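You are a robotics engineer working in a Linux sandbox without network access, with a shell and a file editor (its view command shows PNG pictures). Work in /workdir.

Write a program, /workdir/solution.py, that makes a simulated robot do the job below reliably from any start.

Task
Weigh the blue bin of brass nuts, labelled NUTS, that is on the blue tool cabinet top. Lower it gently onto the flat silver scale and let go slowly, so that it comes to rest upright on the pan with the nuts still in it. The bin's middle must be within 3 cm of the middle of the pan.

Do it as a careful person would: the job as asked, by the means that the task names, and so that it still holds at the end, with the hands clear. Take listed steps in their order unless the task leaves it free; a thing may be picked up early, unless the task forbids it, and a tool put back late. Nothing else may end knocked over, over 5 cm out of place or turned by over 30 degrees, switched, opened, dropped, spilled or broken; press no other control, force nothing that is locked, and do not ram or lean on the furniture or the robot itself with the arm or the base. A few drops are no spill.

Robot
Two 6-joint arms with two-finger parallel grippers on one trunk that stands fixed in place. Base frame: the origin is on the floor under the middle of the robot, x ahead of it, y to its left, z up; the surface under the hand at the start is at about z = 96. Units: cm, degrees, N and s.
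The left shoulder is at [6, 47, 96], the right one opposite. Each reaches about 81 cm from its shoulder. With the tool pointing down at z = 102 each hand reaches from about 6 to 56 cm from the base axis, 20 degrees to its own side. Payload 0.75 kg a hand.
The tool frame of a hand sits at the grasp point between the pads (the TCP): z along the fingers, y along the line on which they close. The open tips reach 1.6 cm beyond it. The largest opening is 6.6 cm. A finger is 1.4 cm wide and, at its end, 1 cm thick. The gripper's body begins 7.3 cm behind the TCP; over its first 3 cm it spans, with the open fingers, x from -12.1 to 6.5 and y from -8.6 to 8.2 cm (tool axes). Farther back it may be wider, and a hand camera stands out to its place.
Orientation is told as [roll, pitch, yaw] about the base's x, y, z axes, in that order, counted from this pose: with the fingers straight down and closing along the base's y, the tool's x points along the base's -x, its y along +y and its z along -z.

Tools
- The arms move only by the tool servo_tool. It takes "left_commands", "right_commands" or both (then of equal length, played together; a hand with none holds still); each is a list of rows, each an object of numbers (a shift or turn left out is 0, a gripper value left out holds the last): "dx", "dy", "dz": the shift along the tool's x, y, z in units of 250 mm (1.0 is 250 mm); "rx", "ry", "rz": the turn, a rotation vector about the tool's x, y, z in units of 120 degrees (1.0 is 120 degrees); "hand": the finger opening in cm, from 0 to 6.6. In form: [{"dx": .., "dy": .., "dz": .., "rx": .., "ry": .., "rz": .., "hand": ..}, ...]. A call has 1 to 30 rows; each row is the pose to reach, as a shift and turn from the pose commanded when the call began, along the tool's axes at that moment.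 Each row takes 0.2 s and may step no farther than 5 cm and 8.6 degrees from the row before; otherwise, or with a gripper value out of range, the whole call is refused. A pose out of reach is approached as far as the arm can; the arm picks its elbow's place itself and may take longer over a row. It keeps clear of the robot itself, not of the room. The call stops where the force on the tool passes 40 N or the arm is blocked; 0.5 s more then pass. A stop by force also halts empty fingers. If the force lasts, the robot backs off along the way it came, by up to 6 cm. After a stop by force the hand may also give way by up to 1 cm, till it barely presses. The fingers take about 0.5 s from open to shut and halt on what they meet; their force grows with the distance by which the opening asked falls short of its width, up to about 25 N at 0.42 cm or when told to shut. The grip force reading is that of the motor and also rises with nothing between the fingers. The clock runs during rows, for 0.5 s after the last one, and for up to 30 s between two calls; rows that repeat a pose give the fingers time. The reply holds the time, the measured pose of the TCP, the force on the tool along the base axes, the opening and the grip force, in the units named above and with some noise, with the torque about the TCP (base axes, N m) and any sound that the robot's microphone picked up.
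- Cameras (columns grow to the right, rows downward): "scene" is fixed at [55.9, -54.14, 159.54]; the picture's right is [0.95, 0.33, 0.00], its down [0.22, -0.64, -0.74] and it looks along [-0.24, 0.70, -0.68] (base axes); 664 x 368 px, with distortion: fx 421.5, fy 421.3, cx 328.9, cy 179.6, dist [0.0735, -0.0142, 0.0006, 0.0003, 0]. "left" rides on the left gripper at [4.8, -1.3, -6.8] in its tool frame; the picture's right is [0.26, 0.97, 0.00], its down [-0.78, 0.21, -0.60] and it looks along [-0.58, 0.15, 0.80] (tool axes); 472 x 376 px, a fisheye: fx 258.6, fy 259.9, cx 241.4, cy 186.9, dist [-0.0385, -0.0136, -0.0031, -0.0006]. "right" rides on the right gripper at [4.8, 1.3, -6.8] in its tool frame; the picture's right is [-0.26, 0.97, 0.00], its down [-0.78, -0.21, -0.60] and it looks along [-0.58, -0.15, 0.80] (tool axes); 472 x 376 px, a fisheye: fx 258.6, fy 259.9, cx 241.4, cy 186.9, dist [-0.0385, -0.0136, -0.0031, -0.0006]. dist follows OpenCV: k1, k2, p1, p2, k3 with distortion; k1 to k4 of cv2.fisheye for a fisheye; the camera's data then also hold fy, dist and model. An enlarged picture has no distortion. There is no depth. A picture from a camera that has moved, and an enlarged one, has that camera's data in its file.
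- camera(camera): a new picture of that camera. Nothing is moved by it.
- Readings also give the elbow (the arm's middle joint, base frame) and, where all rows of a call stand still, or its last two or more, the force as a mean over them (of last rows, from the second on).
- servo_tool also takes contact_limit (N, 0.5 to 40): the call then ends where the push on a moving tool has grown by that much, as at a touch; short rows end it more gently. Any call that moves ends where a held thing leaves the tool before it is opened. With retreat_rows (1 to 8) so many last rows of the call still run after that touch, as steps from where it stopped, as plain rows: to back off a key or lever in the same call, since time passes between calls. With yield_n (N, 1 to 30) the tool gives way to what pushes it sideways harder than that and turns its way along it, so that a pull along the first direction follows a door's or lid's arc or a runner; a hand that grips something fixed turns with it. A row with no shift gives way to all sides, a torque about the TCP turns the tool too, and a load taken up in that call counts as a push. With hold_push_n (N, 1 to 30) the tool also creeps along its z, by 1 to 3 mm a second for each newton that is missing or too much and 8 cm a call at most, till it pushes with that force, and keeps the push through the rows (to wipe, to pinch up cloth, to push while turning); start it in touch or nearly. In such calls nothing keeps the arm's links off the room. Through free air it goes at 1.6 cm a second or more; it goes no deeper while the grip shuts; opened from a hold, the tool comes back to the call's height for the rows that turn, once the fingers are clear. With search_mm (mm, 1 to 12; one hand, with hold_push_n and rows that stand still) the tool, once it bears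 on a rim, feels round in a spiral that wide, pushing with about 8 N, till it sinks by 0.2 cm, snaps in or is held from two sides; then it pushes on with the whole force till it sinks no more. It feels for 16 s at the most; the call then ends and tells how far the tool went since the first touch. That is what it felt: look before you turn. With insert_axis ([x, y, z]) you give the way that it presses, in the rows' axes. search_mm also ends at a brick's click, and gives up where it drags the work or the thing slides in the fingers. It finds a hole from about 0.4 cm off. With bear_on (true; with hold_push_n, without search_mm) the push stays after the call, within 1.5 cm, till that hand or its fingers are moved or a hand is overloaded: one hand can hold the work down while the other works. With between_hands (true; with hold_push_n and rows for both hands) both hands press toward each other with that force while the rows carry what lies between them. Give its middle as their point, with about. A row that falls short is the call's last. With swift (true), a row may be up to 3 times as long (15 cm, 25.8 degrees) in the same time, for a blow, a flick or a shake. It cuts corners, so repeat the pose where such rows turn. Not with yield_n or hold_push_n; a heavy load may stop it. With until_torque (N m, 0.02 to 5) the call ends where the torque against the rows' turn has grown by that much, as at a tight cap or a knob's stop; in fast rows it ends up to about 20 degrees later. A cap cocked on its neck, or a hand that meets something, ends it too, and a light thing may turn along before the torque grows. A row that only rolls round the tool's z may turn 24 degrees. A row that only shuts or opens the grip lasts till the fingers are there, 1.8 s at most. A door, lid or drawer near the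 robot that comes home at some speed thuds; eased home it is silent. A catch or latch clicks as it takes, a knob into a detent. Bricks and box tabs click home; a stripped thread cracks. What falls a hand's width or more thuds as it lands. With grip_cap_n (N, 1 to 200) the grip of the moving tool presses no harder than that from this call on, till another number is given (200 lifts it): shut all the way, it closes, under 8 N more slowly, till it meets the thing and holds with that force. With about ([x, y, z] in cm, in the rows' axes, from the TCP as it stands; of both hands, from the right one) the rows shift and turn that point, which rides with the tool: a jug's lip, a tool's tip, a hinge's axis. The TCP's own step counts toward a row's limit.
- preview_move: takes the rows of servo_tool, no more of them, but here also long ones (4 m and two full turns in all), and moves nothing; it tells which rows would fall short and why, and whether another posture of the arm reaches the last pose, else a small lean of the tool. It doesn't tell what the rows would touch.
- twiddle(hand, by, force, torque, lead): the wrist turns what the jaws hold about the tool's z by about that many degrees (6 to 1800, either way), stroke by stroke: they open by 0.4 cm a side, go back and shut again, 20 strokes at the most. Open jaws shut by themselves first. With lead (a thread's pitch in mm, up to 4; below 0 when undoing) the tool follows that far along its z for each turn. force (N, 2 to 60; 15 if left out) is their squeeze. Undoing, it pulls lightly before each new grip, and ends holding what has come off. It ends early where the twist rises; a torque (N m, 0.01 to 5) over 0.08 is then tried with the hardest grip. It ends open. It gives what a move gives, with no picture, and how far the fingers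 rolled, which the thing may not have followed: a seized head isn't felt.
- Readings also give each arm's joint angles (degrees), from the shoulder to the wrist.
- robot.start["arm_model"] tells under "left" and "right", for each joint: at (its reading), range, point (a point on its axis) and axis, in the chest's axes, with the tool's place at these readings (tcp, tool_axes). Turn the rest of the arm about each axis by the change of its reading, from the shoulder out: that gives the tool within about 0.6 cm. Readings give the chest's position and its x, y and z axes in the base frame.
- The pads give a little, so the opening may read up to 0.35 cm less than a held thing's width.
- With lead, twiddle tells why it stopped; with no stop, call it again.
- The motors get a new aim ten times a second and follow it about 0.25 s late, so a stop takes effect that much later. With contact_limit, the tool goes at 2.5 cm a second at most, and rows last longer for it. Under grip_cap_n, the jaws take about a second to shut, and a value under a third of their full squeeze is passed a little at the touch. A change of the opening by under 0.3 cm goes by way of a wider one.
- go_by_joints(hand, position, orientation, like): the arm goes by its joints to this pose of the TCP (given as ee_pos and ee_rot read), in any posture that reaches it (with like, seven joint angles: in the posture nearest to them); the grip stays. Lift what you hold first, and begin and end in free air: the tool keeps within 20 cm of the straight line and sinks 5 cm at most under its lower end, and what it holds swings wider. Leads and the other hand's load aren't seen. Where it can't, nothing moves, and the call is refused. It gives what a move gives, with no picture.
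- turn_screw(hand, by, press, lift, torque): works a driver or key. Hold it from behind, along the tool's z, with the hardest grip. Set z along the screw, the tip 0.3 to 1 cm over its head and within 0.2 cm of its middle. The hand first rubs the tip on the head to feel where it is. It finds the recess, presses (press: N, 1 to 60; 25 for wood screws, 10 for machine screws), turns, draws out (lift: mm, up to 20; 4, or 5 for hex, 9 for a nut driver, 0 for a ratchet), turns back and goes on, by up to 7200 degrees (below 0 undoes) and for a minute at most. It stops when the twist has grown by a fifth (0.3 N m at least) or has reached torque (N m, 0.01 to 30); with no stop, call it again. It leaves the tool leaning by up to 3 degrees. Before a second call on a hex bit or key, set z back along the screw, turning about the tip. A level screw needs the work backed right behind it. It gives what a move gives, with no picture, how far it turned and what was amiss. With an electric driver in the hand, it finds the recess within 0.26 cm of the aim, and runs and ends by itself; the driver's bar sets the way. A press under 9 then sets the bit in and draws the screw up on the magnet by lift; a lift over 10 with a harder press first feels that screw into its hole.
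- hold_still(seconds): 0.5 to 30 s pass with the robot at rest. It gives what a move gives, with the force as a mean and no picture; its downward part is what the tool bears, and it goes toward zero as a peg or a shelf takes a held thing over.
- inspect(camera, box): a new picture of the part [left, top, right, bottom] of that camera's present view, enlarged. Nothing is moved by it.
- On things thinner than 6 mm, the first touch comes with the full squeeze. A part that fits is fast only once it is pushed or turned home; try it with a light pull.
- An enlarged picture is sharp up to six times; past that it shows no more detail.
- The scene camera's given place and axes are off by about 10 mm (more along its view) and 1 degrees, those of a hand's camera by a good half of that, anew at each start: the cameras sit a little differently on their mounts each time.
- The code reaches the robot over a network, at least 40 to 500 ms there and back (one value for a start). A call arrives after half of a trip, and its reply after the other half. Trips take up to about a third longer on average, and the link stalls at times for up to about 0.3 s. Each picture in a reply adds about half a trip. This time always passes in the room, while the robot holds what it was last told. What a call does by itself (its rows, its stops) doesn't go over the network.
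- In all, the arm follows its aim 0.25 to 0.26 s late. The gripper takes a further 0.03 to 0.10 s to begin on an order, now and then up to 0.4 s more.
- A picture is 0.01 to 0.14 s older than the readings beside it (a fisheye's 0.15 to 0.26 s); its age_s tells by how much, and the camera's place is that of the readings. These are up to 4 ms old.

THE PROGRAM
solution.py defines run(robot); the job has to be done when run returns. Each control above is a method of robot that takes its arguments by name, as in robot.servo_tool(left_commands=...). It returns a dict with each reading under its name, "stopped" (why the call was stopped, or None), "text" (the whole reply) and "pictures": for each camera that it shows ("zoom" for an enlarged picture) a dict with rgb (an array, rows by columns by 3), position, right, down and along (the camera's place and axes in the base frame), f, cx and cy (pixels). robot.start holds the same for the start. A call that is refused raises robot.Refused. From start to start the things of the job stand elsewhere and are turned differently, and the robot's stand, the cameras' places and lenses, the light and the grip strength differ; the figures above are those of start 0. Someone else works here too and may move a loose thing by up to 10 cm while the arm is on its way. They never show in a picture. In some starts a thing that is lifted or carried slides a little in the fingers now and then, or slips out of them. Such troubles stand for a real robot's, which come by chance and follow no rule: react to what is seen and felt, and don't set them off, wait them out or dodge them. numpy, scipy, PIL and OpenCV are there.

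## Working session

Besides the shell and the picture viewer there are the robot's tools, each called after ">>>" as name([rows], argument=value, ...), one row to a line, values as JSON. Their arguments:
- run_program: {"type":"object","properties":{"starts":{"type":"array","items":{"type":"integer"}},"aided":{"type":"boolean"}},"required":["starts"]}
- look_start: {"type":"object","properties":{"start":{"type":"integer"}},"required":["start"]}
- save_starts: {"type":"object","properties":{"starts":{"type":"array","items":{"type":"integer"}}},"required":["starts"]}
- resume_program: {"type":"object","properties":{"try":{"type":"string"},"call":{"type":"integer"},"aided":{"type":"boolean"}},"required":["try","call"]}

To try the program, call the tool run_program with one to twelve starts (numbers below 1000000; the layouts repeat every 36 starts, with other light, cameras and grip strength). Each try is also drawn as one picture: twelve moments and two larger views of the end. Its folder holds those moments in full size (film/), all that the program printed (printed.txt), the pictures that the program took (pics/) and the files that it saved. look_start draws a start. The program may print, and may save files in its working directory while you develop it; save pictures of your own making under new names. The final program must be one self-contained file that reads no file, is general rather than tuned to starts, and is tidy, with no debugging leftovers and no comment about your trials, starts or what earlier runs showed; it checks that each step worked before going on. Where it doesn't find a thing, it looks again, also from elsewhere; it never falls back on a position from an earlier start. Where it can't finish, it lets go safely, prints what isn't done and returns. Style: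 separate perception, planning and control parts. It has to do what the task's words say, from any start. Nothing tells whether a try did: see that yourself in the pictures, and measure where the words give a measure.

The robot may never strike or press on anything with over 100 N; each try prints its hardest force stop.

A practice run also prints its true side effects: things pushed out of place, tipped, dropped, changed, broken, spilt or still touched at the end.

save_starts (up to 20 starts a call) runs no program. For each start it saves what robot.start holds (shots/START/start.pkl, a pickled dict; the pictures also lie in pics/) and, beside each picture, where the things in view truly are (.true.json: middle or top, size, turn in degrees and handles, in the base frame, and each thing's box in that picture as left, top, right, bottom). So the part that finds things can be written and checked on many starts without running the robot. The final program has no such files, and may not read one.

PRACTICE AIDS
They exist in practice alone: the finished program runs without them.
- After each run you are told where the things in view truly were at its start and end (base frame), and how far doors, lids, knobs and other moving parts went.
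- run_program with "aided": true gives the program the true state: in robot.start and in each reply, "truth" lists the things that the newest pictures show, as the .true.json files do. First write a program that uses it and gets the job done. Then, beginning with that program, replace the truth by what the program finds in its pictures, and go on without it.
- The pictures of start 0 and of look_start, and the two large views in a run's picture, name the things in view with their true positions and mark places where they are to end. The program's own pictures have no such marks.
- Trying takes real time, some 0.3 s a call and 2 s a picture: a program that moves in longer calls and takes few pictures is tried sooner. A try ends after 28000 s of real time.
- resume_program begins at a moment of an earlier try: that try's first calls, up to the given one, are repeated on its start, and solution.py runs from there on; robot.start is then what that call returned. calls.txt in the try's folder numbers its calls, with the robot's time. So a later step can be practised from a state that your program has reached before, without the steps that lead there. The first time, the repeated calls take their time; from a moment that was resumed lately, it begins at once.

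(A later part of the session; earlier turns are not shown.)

>>> run_program(starts=[378,381,383,384,386,387,389,390,392,393,394,395])

```text
start 378: the program ran to its end; ended at 135 s after 99 calls; force stops 0; side effects: none; picture: runs/024_start378/film.png
truly, at the start (base frame, cm): blue parts bin middle [48.7, 6.2, 100.4], turned -90.0 degrees; kitchen scale pan top [46.8, -24.2, 97.8], turned -90.0 degrees; kitchen scale tare button middle [36.4, -29.7, 97.9], slid to -0.0 (shut 0.0, open 0.2); measuring jug middle [43.0, 44.0, 97.2], turned -70.0 degrees; kitchen scale middle [45.0, -24.2, 96.9], turned -90.0 degrees; brass thumb nut middle [41.1, 3.9, 97.2], turned -80.0 degrees; top blue tool cabinet drawer middle [43.1, -17.0, 84.1], slid to 0.0 (shut 0.0, open 37.5); brass thumb nut middle [44.7, 7.1, 97.2], turned -85.0 degrees; rubber stamp middle [55.0, -37.2, 99.9], turned -80.0 degrees; paint brush middle [44.0, 26.0, 90.8], turned -10.0 degrees; brass thumb nut middle [48.8, 8.9, 97.2], turned -96.0 degrees; scrap tin middle [67.0, -21.2, 99.0], turned -90.0 degrees; blue polishing cloth middle [55.3, 65.3, 90.1]; lid middle [67.0, 30.0, 116.0], turned -90.0 degrees; lid middle [69.0, 47.5, 100.6], turned -90.0 degrees; ink pad middle [67.0, -36.2, 96.8], turned -90.0 degrees
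truly, at the end (base frame, cm): blue parts bin middle [47.5, -22.9, 102.2], turned -105.0 degrees; kitchen scale pan top [46.8, -24.2, 97.8], turned -90.0 degrees; kitchen scale tare button middle [36.4, -29.7, 97.9], slid to -0.0 (shut 0.0, open 0.2); brass thumb nut middle [39.5, -23.1, 99.0], turned -95.0 degrees; brass thumb nut middle [43.8, -21.0, 99.0], turned -100.0 degrees; kitchen scale middle [45.0, -24.2, 96.9], turned -90.0 degrees; rubber stamp middle [55.0, -37.2, 99.9], turned -80.0 degrees; brass thumb nut middle [48.2, -20.3, 99.0], turned -111.0 degrees; ink pad middle [67.0, -36.2, 96.8], turned -90.0 degrees; scrap tin middle [67.0, -21.2, 99.0], turned -90.0 degrees
truly, parts that move: kitchen scale tare button slides from 0 (shut) to 2 (open) mm: -0 at the start, -0 to -0 on the way, -0 at the end; top blue tool cabinet drawer slides from 0 (shut) to 375 (open) mm: 0 at the start, 0 to 0 on the way, 0 at the end; second blue tool cabinet drawer slides from 0 (shut) to 375 (open) mm: 0 at the start, 0 to 0 on the way, 0 at the end
The bin stands on the pan with its nuts, and the hands are clear.

start 381: the program ran to its end; ended at 159 s after 90 calls; force stops 0; side effects: none; picture: runs/024_start381/film.png
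truly, at the start (base frame, cm): blue parts bin middle [49.2, 20.0, 100.4], turned -90.0 degrees; kitchen scale pan top [46.8, -5.1, 97.8], turned -90.0 degrees; kitchen scale tare button middle [36.4, -10.6, 97.9], slid to -0.0 (shut 0.0, open 0.2); brass thumb nut middle [41.6, 17.7, 97.2], turned -80.0 degrees; brass thumb nut middle [45.2, 20.9, 97.2], turned -85.0 degrees; kitchen scale middle [45.0, -5.1, 96.9], turned -90.0 degrees; brass thumb nut middle [49.3, 22.7, 97.2], turned -96.0 degrees; rubber stamp middle [55.0, -18.1, 99.9], turned -80.0 degrees; top blue tool cabinet drawer middle [43.1, 3.0, 84.1], slid to 0.0 (shut 0.0, open 37.5); paint brush middle [44.0, 46.0, 90.8], turned -10.0 degrees; marker pen middle [65.0, 27.9, 96.9], turned -78.0 degrees; seal offcut middle [65.4, -2.1, 96.7], turned -90.0 degrees; ink pad middle [67.0, -17.1, 96.8], turned -90.0 degrees; scrap tin middle [67.0, -2.1, 99.0], turned -90.0 degrees; seal offcut middle [67.0, -2.1, 96.7], turned -84.0 degrees; seal offcut middle [68.6, -2.1, 96.7], turned -78.0 degrees
truly, at the end (base frame, cm): blue parts bin middle [47.1, -3.8, 102.2], turned -105.0 degrees; kitchen scale pan top [46.8, -5.1, 97.8], turned -90.0 degrees; rubber stamp middle [55.0, -18.1, 99.9], turned -80.0 degrees; brass thumb nut middle [39.4, -4.1, 99.0], turned -95.0 degrees; kitchen scale tare button middle [36.4, -10.6, 97.9], slid to -0.0 (shut 0.0, open 0.2); brass thumb nut middle [43.7, -2.0, 99.0], turned -100.0 degrees; brass thumb nut middle [48.1, -1.3, 99.0], turned -111.0 degrees; kitchen scale middle [45.0, -5.1, 96.9], turned -90.0 degrees
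truly, parts that move: kitchen scale tare button slides from 0 (shut) to 2 (open) mm: -0 at the start, -0 to -0 on the way, -0 at the end; top blue tool cabinet drawer slides from 0 (shut) to 375 (open) mm: 0 at the start, 0 to 0 on the way, 0 at the end; second blue tool cabinet drawer slides from 0 (shut) to 375 (open) mm: 0 at the start, 0 to 0 on the way, 0 at the end
The bin stands on the pan with its nuts, and the hands are clear.

start 383: the program ran to its end; ended at 132 s after 77 calls; force stops 0; side effects: none; picture: runs/024_start383/film.png
truly, at the start (base frame, cm): blue parts bin middle [49.0, 22.2, 100.4], turned -90.0 degrees; kitchen scale pan top [51.8, 2.9, 97.8], turned -90.0 degrees; measuring jug middle [48.0, 79.0, 97.2], turned -70.0 degrees; paint brush middle [49.0, 61.0, 90.8], turned -10.0 degrees
truly, at the end (base frame, cm): blue parts bin middle [52.3, 4.3, 102.2], turned -104.0 degrees; kitchen scale pan top [51.8, 2.9, 97.8], turned -90.0 degrees; kitchen scale tare button middle [41.4, -2.6, 97.9], slid to -0.0 (shut 0.0, open 0.2); brass thumb nut middle [44.4, 3.9, 99.0], turned -94.0 degrees; brass thumb nut middle [48.6, 6.1, 99.0], turned -99.0 degrees; kitchen scale middle [50.0, 2.9, 96.9], turned -90.0 degrees
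truly, parts that move: kitchen scale tare button slides from 0 (shut) to 2 (open) mm: -0 at the start, -0 to -0 on the way, -0 at the end; top blue tool cabinet drawer slides from 0 (shut) to 375 (open) mm: 0 at the start, 0 to 0 on the way, 0 at the end; second blue tool cabinet drawer slides from 0 (shut) to 375 (open) mm: 0 at the start, 0 to 0 on the way, 0 at the end
The bin stands on the pan with its nuts, and the hands are clear.

start 384: the program ran to its end; ended at 143 s after 78 calls; force stops 0; side effects: none; picture: runs/024_start384/film.png
truly, at the start (base frame, cm): blue parts bin middle [48.9, 14.4, 100.4], turned -90.0 degrees; kitchen scale pan top [51.8, -6.8, 97.8], turned -90.0 degrees; kitchen scale tare button middle [41.4, -12.3, 97.9], slid to -0.0 (shut 0.0, open 0.2); brass thumb nut middle [44.9, 15.3, 97.2], turned -85.0 degrees; brass thumb nut middle [49.0, 17.1, 97.2], turned -96.0 degrees; kitchen scale middle [50.0, -6.8, 96.9], turned -90.0 degrees; top blue tool cabinet drawer middle [48.1, 8.0, 84.1], slid to 0.0 (shut 0.0, open 37.5); rubber stamp middle [60.0, -19.8, 99.9], turned -80.0 degrees; marker pen middle [70.0, 26.2, 96.9], turned -78.0 degrees
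truly, at the end (base frame, cm): blue parts bin middle [52.0, -5.6, 102.2], turned -106.0 degrees; kitchen scale pan top [51.8, -6.8, 97.8], turned -90.0 degrees; kitchen scale tare button middle [41.4, -12.3, 97.9], slid to -0.0 (shut 0.0, open 0.2); brass thumb nut middle [44.0, -5.9, 99.0], turned -96.0 degrees; brass thumb nut middle [48.3, -3.8, 99.0], turned -101.0 degrees; kitchen scale middle [50.0, -6.8, 96.9], turned -90.0 degrees
truly, parts that move: kitchen scale tare button slides from 0 (shut) to 2 (open) mm: -0 at the start, -0 to -0 on the way, -0 at the end; top blue tool cabinet drawer slides from 0 (shut) to 375 (open) mm: 0 at the start, 0 to 0 on the way, 0 at the end; second blue tool cabinet drawer slides from 0 (shut) to 375 (open) mm: 0 at the start, 0 to 0 on the way, 0 at the end
The bin stands on the pan with its nuts, and the hands are clear.

start 386: the program ran to its end; ended at 152 s after 81 calls; force stops 0; side effects: none; picture: runs/024_start386/film.png
truly, at the start (base frame, cm): blue parts bin middle [55.7, -46.6, 100.4], turned -90.0 degrees; kitchen scale pan top [46.8, -63.9, 97.8], turned -90.0 degrees; brass thumb nut middle [51.7, -45.7, 97.2], turned -85.0 degrees; brass thumb nut middle [55.7, -43.9, 97.2], turned -96.0 degrees; kitchen scale middle [45.0, -63.9, 96.9], turned -90.0 degrees; kitchen scale tare button middle [36.4, -69.4, 97.9], slid to -0.0 (shut 0.0, open 0.2); paint brush middle [44.0, -14.0, 90.8], turned -10.0 degrees; top blue tool cabinet drawer middle [43.1, -57.0, 84.1], slid to 0.0 (shut 0.0, open 37.5); desk lamp middle [57.1, 45.0, 112.8], turned -90.0 degrees; marker pen middle [65.0, -30.9, 96.9], turned -78.0 degrees; scrap tin middle [67.0, -60.9, 99.0], turned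 -90.0 degrees
truly, at the end (base frame, cm): blue parts bin middle [47.3, -62.5, 102.2], turned -105.0 degrees; kitchen scale pan top [46.8, -63.9, 97.8], turned -90.0 degrees; measuring jug middle [43.0, 4.0, 97.2], turned -70.0 degrees; lid middle [67.0, -10.0, 116.0], turned -90.0 degrees; lid middle [69.0, 7.5, 100.6], turned -90.0 degrees; paint brush middle [44.0, -14.0, 90.8], turned -10.0 degrees; blue polishing cloth middle [55.3, 25.3, 90.1]; distilled water jug middle [67.0, -10.0, 103.4], turned -90.0 degrees; parts wash tub middle [69.0, 7.5, 95.4], turned -90.0 degrees; desk lamp plug middle [77.0, 27.0, 106.0], turned -90.0 degrees
truly, parts that move: kitchen scale tare button slides from 0 (shut) to 2 (open) mm: -0 at the start, -0 to -0 on the way, -0 at the end; top blue tool cabinet drawer slides from 0 (shut) to 375 (open) mm: 0 at the start, 0 to 0 on the way, 0 at the end; second blue tool cabinet drawer slides from 0 (shut) to 375 (open) mm: 0 at the start, 0 to 0 on the way, 0 at the end
The bin stands on the pan with its nuts, and the hands are clear.

start 387: the program ran to its end; ended at 113 s after 82 calls; force stops 0; side effects: none; picture: runs/024_start387/film.png
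truly, at the start (base frame, cm): blue parts bin middle [44.5, 31.8, 100.4], turned -90.0 degrees; kitchen scale pan top [41.8, 11.6, 97.8], turned -90.0 degrees; brass thumb nut middle [40.5, 32.7, 97.2], turned -85.0 degrees; brass thumb nut middle [36.9, 29.5, 97.2], turned -80.0 degrees; brass thumb nut middle [44.6, 34.5, 97.2], turned -96.0 degrees; marker pen middle [60.0, 44.1, 96.9], turned -78.0 degrees; paint brush middle [39.0, 61.0, 90.8], turned -10.0 degrees; kitchen scale middle [40.0, 11.6, 96.9], turned -90.0 degrees; kitchen scale tare button middle [31.4, 6.1, 97.9], slid to -0.0 (shut 0.0, open 0.2); top blue tool cabinet drawer middle [38.1, 18.0, 84.1], slid to 0.0 (shut 0.0, open 37.5); lid middle [62.0, 65.0, 116.0], turned -90.0 degrees; scrap tin middle [62.0, 14.6, 99.0], turned -90.0 degrees; distilled water jug middle [62.0, 65.0, 103.4], turned -90.0 degrees; measuring jug middle [38.0, 79.0, 97.2], turned -70.0 degrees
truly, at the end (base frame, cm): blue parts bin middle [42.4, 12.8, 102.2], turned -105.0 degrees; kitchen scale pan top [41.8, 11.6, 97.8], turned -90.0 degrees; kitchen scale tare button middle [31.4, 6.1, 97.9], slid to -0.0 (shut 0.0, open 0.2); brass thumb nut middle [34.4, 12.6, 99.0], turned -95.0 degrees; brass thumb nut middle [38.7, 14.7, 99.0], turned -100.0 degrees; kitchen scale middle [40.0, 11.6, 96.9], turned -90.0 degrees; brass thumb nut middle [43.1, 15.4, 99.0], turned -111.0 degrees; rubber stamp middle [50.0, -1.4, 99.9], turned -80.0 degrees
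truly, parts that move: kitchen scale tare button slides from 0 (shut) to 2 (open) mm: -0 at the start, -0 to -0 on the way, -0 at the end; top blue tool cabinet drawer slides from 0 (shut) to 375 (open) mm: 0 at the start, 0 to 0 on the way, 0 at the end; second blue tool cabinet drawer slides from 0 (shut) to 375 (open) mm: 0 at the start, 0 to 0 on the way, 0 at the end
The bin stands on the pan with its nuts, and the hands are clear.

start 389: the program ran to its end; ended at 134 s after 83 calls; force stops 0; side effects: none; picture: runs/024_start389/film.png
truly, at the start (base frame, cm): blue parts bin middle [52.8, 27.1, 100.4], turned -90.0 degrees; kitchen scale pan top [51.8, 3.7, 97.8], turned -90.0 degrees; measuring jug middle [48.0, 79.0, 97.2], turned -70.0 degrees; paint brush middle [49.0, 61.0, 90.8], turned -10.0 degrees
truly, at the end (base frame, cm): blue parts bin middle [52.3, 5.0, 102.2], turned -105.0 degrees; kitchen scale pan top [51.8, 3.7, 97.8], turned -90.0 degrees
truly, parts that move: top blue tool cabinet drawer slides from 0 (shut) to 375 (open) mm: 0 at the start, 0 to 0 on the way, 0 at the end; kitchen scale tare button slides from 0 (shut) to 2 (open) mm: -0 at the start, -0 to -0 on the way, -0 at the end; second blue tool cabinet drawer slides from 0 (shut) to 375 (open) mm: 0 at the start, 0 to 0 on the way, 0 at the end
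The bin stands on the pan with its nuts, and the hands are clear.

start 390: the program ran to its end; ended at 136 s after 83 calls; force stops 0; side effects: none; picture: runs/024_start390/film.png
truly, at the start (base frame, cm): blue parts bin middle [48.0, 21.0, 100.4], turned -90.0 degrees; kitchen scale pan top [46.8, -3.6, 97.8], turned -90.0 degrees; brass thumb nut middle [44.0, 21.9, 97.2], turned -85.0 degrees; brass thumb nut middle [48.1, 23.7, 97.2], turned -96.0 degrees; kitchen scale middle [45.0, -3.6, 96.9], turned -90.0 degrees; kitchen scale tare button middle [36.4, -9.1, 97.9], slid to -0.0 (shut 0.0, open 0.2); top blue tool cabinet drawer middle [43.1, 3.0, 84.1], slid to 0.0 (shut 0.0, open 37.5); paint brush middle [44.0, 46.0, 90.8], turned -10.0 degrees; marker pen middle [65.0, 29.4, 96.9], turned -78.0 degrees; rubber stamp middle [55.0, -16.6, 99.9], turned -80.0 degrees; scrap tin middle [67.0, -0.6, 99.0], turned -90.0 degrees; seal offcut middle [67.0, -0.6, 96.7], turned -84.0 degrees
truly, at the end (base frame, cm): blue parts bin middle [47.1, -2.5, 102.2], turned -106.0 degrees; kitchen scale pan top [46.8, -3.6, 97.8], turned -90.0 degrees; kitchen scale tare button middle [36.4, -9.1, 97.9], slid to -0.0 (shut 0.0, open 0.2); brass thumb nut middle [39.4, -2.7, 99.0], turned -96.0 degrees; brass thumb nut middle [43.7, -0.6, 99.0], turned -101.0 degrees; kitchen scale middle [45.0, -3.6, 96.9], turned -90.0 degrees
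truly, parts that move: kitchen scale tare button slides from 0 (shut) to 2 (open) mm: -0 at the start, -0 to -0 on the way, -0 at the end; top blue tool cabinet drawer slides from 0 (shut) to 375 (open) mm: 0 at the start, 0 to 0 on the way, 0 at the end; second blue tool cabinet drawer slides from 0 (shut) to 375 (open) mm: 0 at the start, 0 to 0 on the way, 0 at the end
The bin stands on the pan with its nuts, and the hands are clear.

start 392: the program ran to its end; ended at 118 s after 83 calls; force stops 0; side effects: none; picture: runs/024_start392/film.png
truly, at the start (base frame, cm): blue parts bin middle [44.5, 0.7, 100.4], turned -90.0 degrees; kitchen scale pan top [41.8, -19.0, 97.8], turned -90.0 degrees; kitchen scale tare button middle [31.4, -24.5, 97.9], slid to -0.0 (shut 0.0, open 0.2); measuring jug middle [38.0, 49.0, 97.2], turned -70.0 degrees; kitchen scale middle [40.0, -19.0, 96.9], turned -90.0 degrees; rubber stamp middle [50.0, -32.0, 99.9], turned -80.0 degrees; paint brush middle [39.0, 31.0, 90.8], turned -10.0 degrees; brass thumb nut middle [40.5, 1.6, 97.2], turned -85.0 degrees; top blue tool cabinet drawer middle [38.1, -12.0, 84.1], slid to 0.0 (shut 0.0, open 37.5); lid middle [62.0, 35.0, 116.0], turned -90.0 degrees; brass thumb nut middle [44.6, 3.4, 97.2], turned -96.0 degrees; distilled water jug middle [62.0, 35.0, 103.4], turned -90.0 degrees; lid middle [64.0, 52.5, 100.6], turned -90.0 degrees; scrap tin middle [62.0, -16.0, 99.0], turned -90.0 degrees; ink pad middle [62.0, -31.0, 96.8], turned -90.0 degrees; blue polishing cloth middle [50.3, 70.3, 90.1]
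truly, at the end (base frame, cm): blue parts bin middle [42.3, -17.7, 102.2], turned -106.0 degrees; kitchen scale pan top [41.8, -19.0, 97.8], turned -90.0 degrees; rubber stamp middle [50.0, -32.0, 99.9], turned -80.0 degrees; kitchen scale tare button middle [31.4, -24.5, 97.9], slid to -0.0 (shut 0.0, open 0.2); lid middle [62.0, 35.0, 116.0], turned -90.0 degrees; kitchen scale middle [40.0, -19.0, 96.9], turned -90.0 degrees; brass thumb nut middle [38.7, -15.7, 99.0], turned -101.0 degrees; brass thumb nut middle [43.1, -15.1, 99.0], turned -112.0 degrees; ink pad middle [62.0, -31.0, 96.8], turned -90.0 degrees; paint brush middle [39.0, 31.0, 90.8], turned -10.0 degrees; measuring jug middle [38.0, 49.0, 97.2], turned -70.0 degrees; distilled water jug middle [62.0, 35.0, 103.4], turned -90.0 degrees; marker pen middle [60.0, 14.0, 96.9], turned -78.0 degrees; scrap tin middle [62.0, -16.0, 99.0], turned -90.0 degrees
truly, parts that move: kitchen scale tare button slides from 0 (shut) to 2 (open) mm: -0 at the start, -0 to -0 on the way, -0 at the end; top blue tool cabinet drawer slides from 0 (shut) to 375 (open) mm: 0 at the start, 0 to 0 on the way, 0 at the end; second blue tool cabinet drawer slides from 0 (shut) to 375 (open) mm: 0 at the start, 0 to 0 on the way, 0 at the end
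The bin stands on the pan with its nuts, and the hands are clear.

start 393: the program ran to its end; ended at 132 s after 95 calls; force stops 0; side effects: none; picture: runs/024_start393/film.png
truly, at the start (base frame, cm): blue parts bin middle [40.7, 11.6, 100.4], turned -90.0 degrees; kitchen scale pan top [41.8, -17.6, 97.8], turned -90.0 degrees; brass thumb nut middle [33.1, 9.3, 97.2], turned -80.0 degrees; brass thumb nut middle [36.7, 12.5, 97.2], turned -85.0 degrees; kitchen scale tare button middle [31.4, -23.1, 97.9], slid to -0.0 (shut 0.0, open 0.2); brass thumb nut middle [40.8, 14.3, 97.2], turned -96.0 degrees; kitchen scale middle [40.0, -17.6, 96.9], turned -90.0 degrees; top blue tool cabinet drawer middle [38.1, -2.0, 84.1], slid to 0.0 (shut 0.0, open 37.5); rubber stamp middle [50.0, -30.6, 99.9], turned -80.0 degrees; marker pen middle [60.0, 15.4, 96.9], turned -78.0 degrees; scrap tin middle [62.0, -14.6, 99.0], turned -90.0 degrees; ink pad middle [62.0, -29.6, 96.8], turned -90.0 degrees; paint brush middle [39.0, 41.0, 90.8], turned -10.0 degrees
truly, at the end (base frame, cm): blue parts bin middle [42.3, -16.0, 102.2], turned -105.0 degrees; kitchen scale pan top [41.8, -17.6, 97.8], turned -90.0 degrees; kitchen scale tare button middle [31.4, -23.1, 97.9], slid to -0.0 (shut 0.0, open 0.2); brass thumb nut middle [34.4, -16.2, 99.0], turned -95.0 degrees; brass thumb nut middle [38.7, -14.1, 99.0], turned -100.0 degrees; kitchen scale middle [40.0, -17.6, 96.9], turned -90.0 degrees; rubber stamp middle [50.0, -30.6, 99.9], turned -80.0 degrees; brass thumb nut middle [43.1, -13.3, 99.0], turned -111.0 degrees; ink pad middle [62.0, -29.6, 96.8], turned -90.0 degrees
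truly, parts that move: kitchen scale tare button slides from 0 (shut) to 2 (open) mm: -0 at the start, -0 to -0 on the way, -0 at the end; top blue tool cabinet drawer slides from 0 (shut) to 375 (open) mm: 0 at the start, 0 to 0 on the way, 0 at the end; second blue tool cabinet drawer slides from 0 (shut) to 375 (open) mm: 0 at the start, 0 to 0 on the way, 0 at the end
The bin stands on the pan with its nuts, and the hands are clear.

start 394: the program ran to its end; ended at 109 s after 76 calls; force stops 0; side effects: none; picture: runs/024_start394/film.png
truly, at the start (base frame, cm): blue parts bin middle [44.9, 12.5, 100.4], turned -90.0 degrees; kitchen scale pan top [46.8, -5.9, 97.8], turned -90.0 degrees; kitchen scale tare button middle [36.4, -11.4, 97.9], slid to -0.0 (shut 0.0, open 0.2); brass thumb nut middle [37.3, 10.2, 97.2], turned -80.0 degrees; brass thumb nut middle [40.9, 13.4, 97.2], turned -85.0 degrees; brass thumb nut middle [45.0, 15.2, 97.2], turned -96.0 degrees; kitchen scale middle [45.0, -5.9, 96.9], turned -90.0 degrees; rubber stamp middle [55.0, -18.9, 99.9], turned -80.0 degrees; top blue tool cabinet drawer middle [43.1, 3.0, 84.1], slid to 0.0 (shut 0.0, open 37.5); paint brush middle [44.0, 46.0, 90.8], turned -10.0 degrees; marker pen middle [65.0, 27.1, 96.9], turned -78.0 degrees; ink pad middle [67.0, -17.9, 96.8], turned -90.0 degrees; scrap tin middle [67.0, -2.9, 99.0], turned -90.0 degrees; seal offcut middle [67.0, -2.9, 96.7], turned -84.0 degrees
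truly, at the end (base frame, cm): blue parts bin middle [47.1, -4.7, 102.2], turned -105.0 degrees; kitchen scale pan top [46.8, -5.9, 97.8], turned -90.0 degrees; kitchen scale tare button middle [36.4, -11.4, 97.9], slid to -0.0 (shut 0.0, open 0.2); brass thumb nut middle [39.1, -4.9, 99.0], turned -95.0 degrees; brass thumb nut middle [43.4, -2.8, 99.0], turned -100.0 degrees; kitchen scale middle [45.0, -5.9, 96.9], turned -90.0 degrees; brass thumb nut middle [47.8, -2.1, 99.0], turned -111.0 degrees
truly, parts that move: kitchen scale tare button slides from 0 (shut) to 2 (open) mm: -0 at the start, -0 to -0 on the way, -0 at the end; top blue tool cabinet drawer slides from 0 (shut) to 375 (open) mm: 0 at the start, 0 to 0 on the way, 0 at the end; second blue tool cabinet drawer slides from 0 (shut) to 375 (open) mm: 0 at the start, 0 to 0 on the way, 0 at the end
The bin stands on the pan with its nuts, and the hands are clear.

start 395: the program ran to its end; ended at 106 s after 72 calls; force stops 0; side effects: none; picture: runs/024_start395/film.png
truly, at the start (base frame, cm): blue parts bin middle [47.0, 22.9, 100.4], turned -90.0 degrees; kitchen scale pan top [46.8, 5.6, 97.8], turned -90.0 degrees; brass thumb nut middle [43.0, 23.8, 97.2], turned -85.0 degrees; brass thumb nut middle [47.1, 25.6, 97.2], turned -96.0 degrees; kitchen scale middle [45.0, 5.6, 96.9], turned -90.0 degrees; kitchen scale tare button middle [36.4, 0.1, 97.9], slid to -0.0 (shut 0.0, open 0.2); top blue tool cabinet drawer middle [43.1, 13.0, 84.1], slid to 0.0 (shut 0.0, open 37.5); paint brush middle [44.0, 56.0, 90.8], turned -10.0 degrees; marker pen middle [65.0, 38.6, 96.9], turned -78.0 degrees
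truly, at the end (base frame, cm): blue parts bin middle [47.1, 6.8, 102.2], turned -105.0 degrees; kitchen scale pan top [46.8, 5.6, 97.8], turned -90.0 degrees; kitchen scale tare button middle [36.4, 0.1, 97.9], slid to -0.0 (shut 0.0, open 0.2); brass thumb nut middle [39.2, 6.6, 99.0], turned -95.0 degrees; brass thumb nut middle [43.5, 8.7, 99.0], turned -100.0 degrees; kitchen scale middle [45.0, 5.6, 96.9], turned -90.0 degrees; brass thumb nut middle [47.9, 9.4, 99.0], turned -111.0 degrees
truly, parts that move: kitchen scale tare button slides from 0 (shut) to 2 (open) mm: -0 at the start, -0 to -0 on the way, -0 at the end; top blue tool cabinet drawer slides from 0 (shut) to 375 (open) mm: 0 at the start, 0 to 0 on the way, 0 at the end; second blue tool cabinet drawer slides from 0 (shut) to 375 (open) mm: 0 at the start, 0 to 0 on the way, 0 at the end
The bin stands on the pan with its nuts, and the hands are clear.
```

```bash
cd /workdir && python - <<'E'
import glob
from PIL import Image, ImageDraw
rows=[glob.glob(f'runs/02[234]_start{s}')[0] for s in (364,369,386,389)]
W,H=300,225
sheet=Image.new('RGB',(W*4,H*5))
for k,r in enumerate(rows):
    pics=sorted(glob.glob(r+'/pics/*.png'))
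    for j,p in enumerate(pics[-4:]):
        im=Image.open(p).convert('RGB'); im.thumbnail((W,H))
        ImageDraw.Draw(im).text((3,3),r.split('start')[-1]+' '+p.split('/')[-1],fill=(255,255,0))
        sheet.paste(im,(j*W,k*H))
for j,n in enumerate(('037','038','053','054')):
    p=f'runs/022_start319/pics/{n}_zoom.png'
    im=Image.open(p).convert('RGB'); im.thumbnail((W,H))
    ImageDraw.Draw(im).text((3,3),'319 '+n,fill=(255,255,0))
    sheet.paste(im,(j*W,4*H))
sheet.save('pics/ends024.png')
E
cmp solution.py runs/024_start395/solution.py && echo same; grep -n -i -E "truth|open\(|pickle|start [0-9]|trial|debug" solution.py; grep -h -E "Setback|Not done|While" runs/02[234]_*/printed.txt
```

```text
same
Setback: the right arm was stopped (stopped in row 3 (right hand): the held thing left the tool; the commanded pose is now the measured one).
Setback: the bin has slid too far in the fingers.
Setback: the bin has slid too far in the fingers.
```

View /workdir/pics/ends024.png

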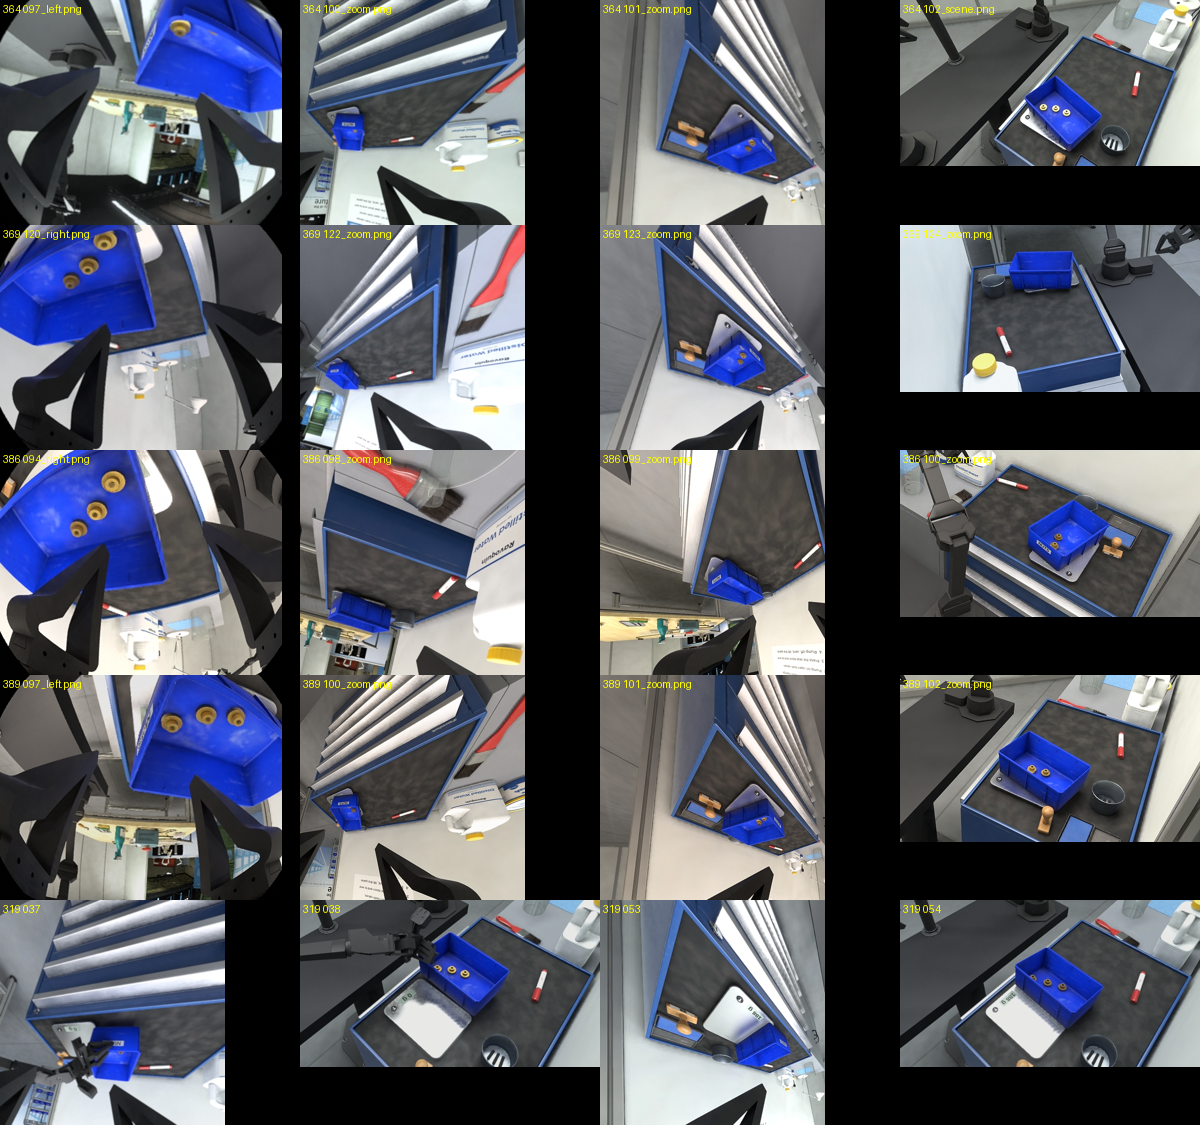

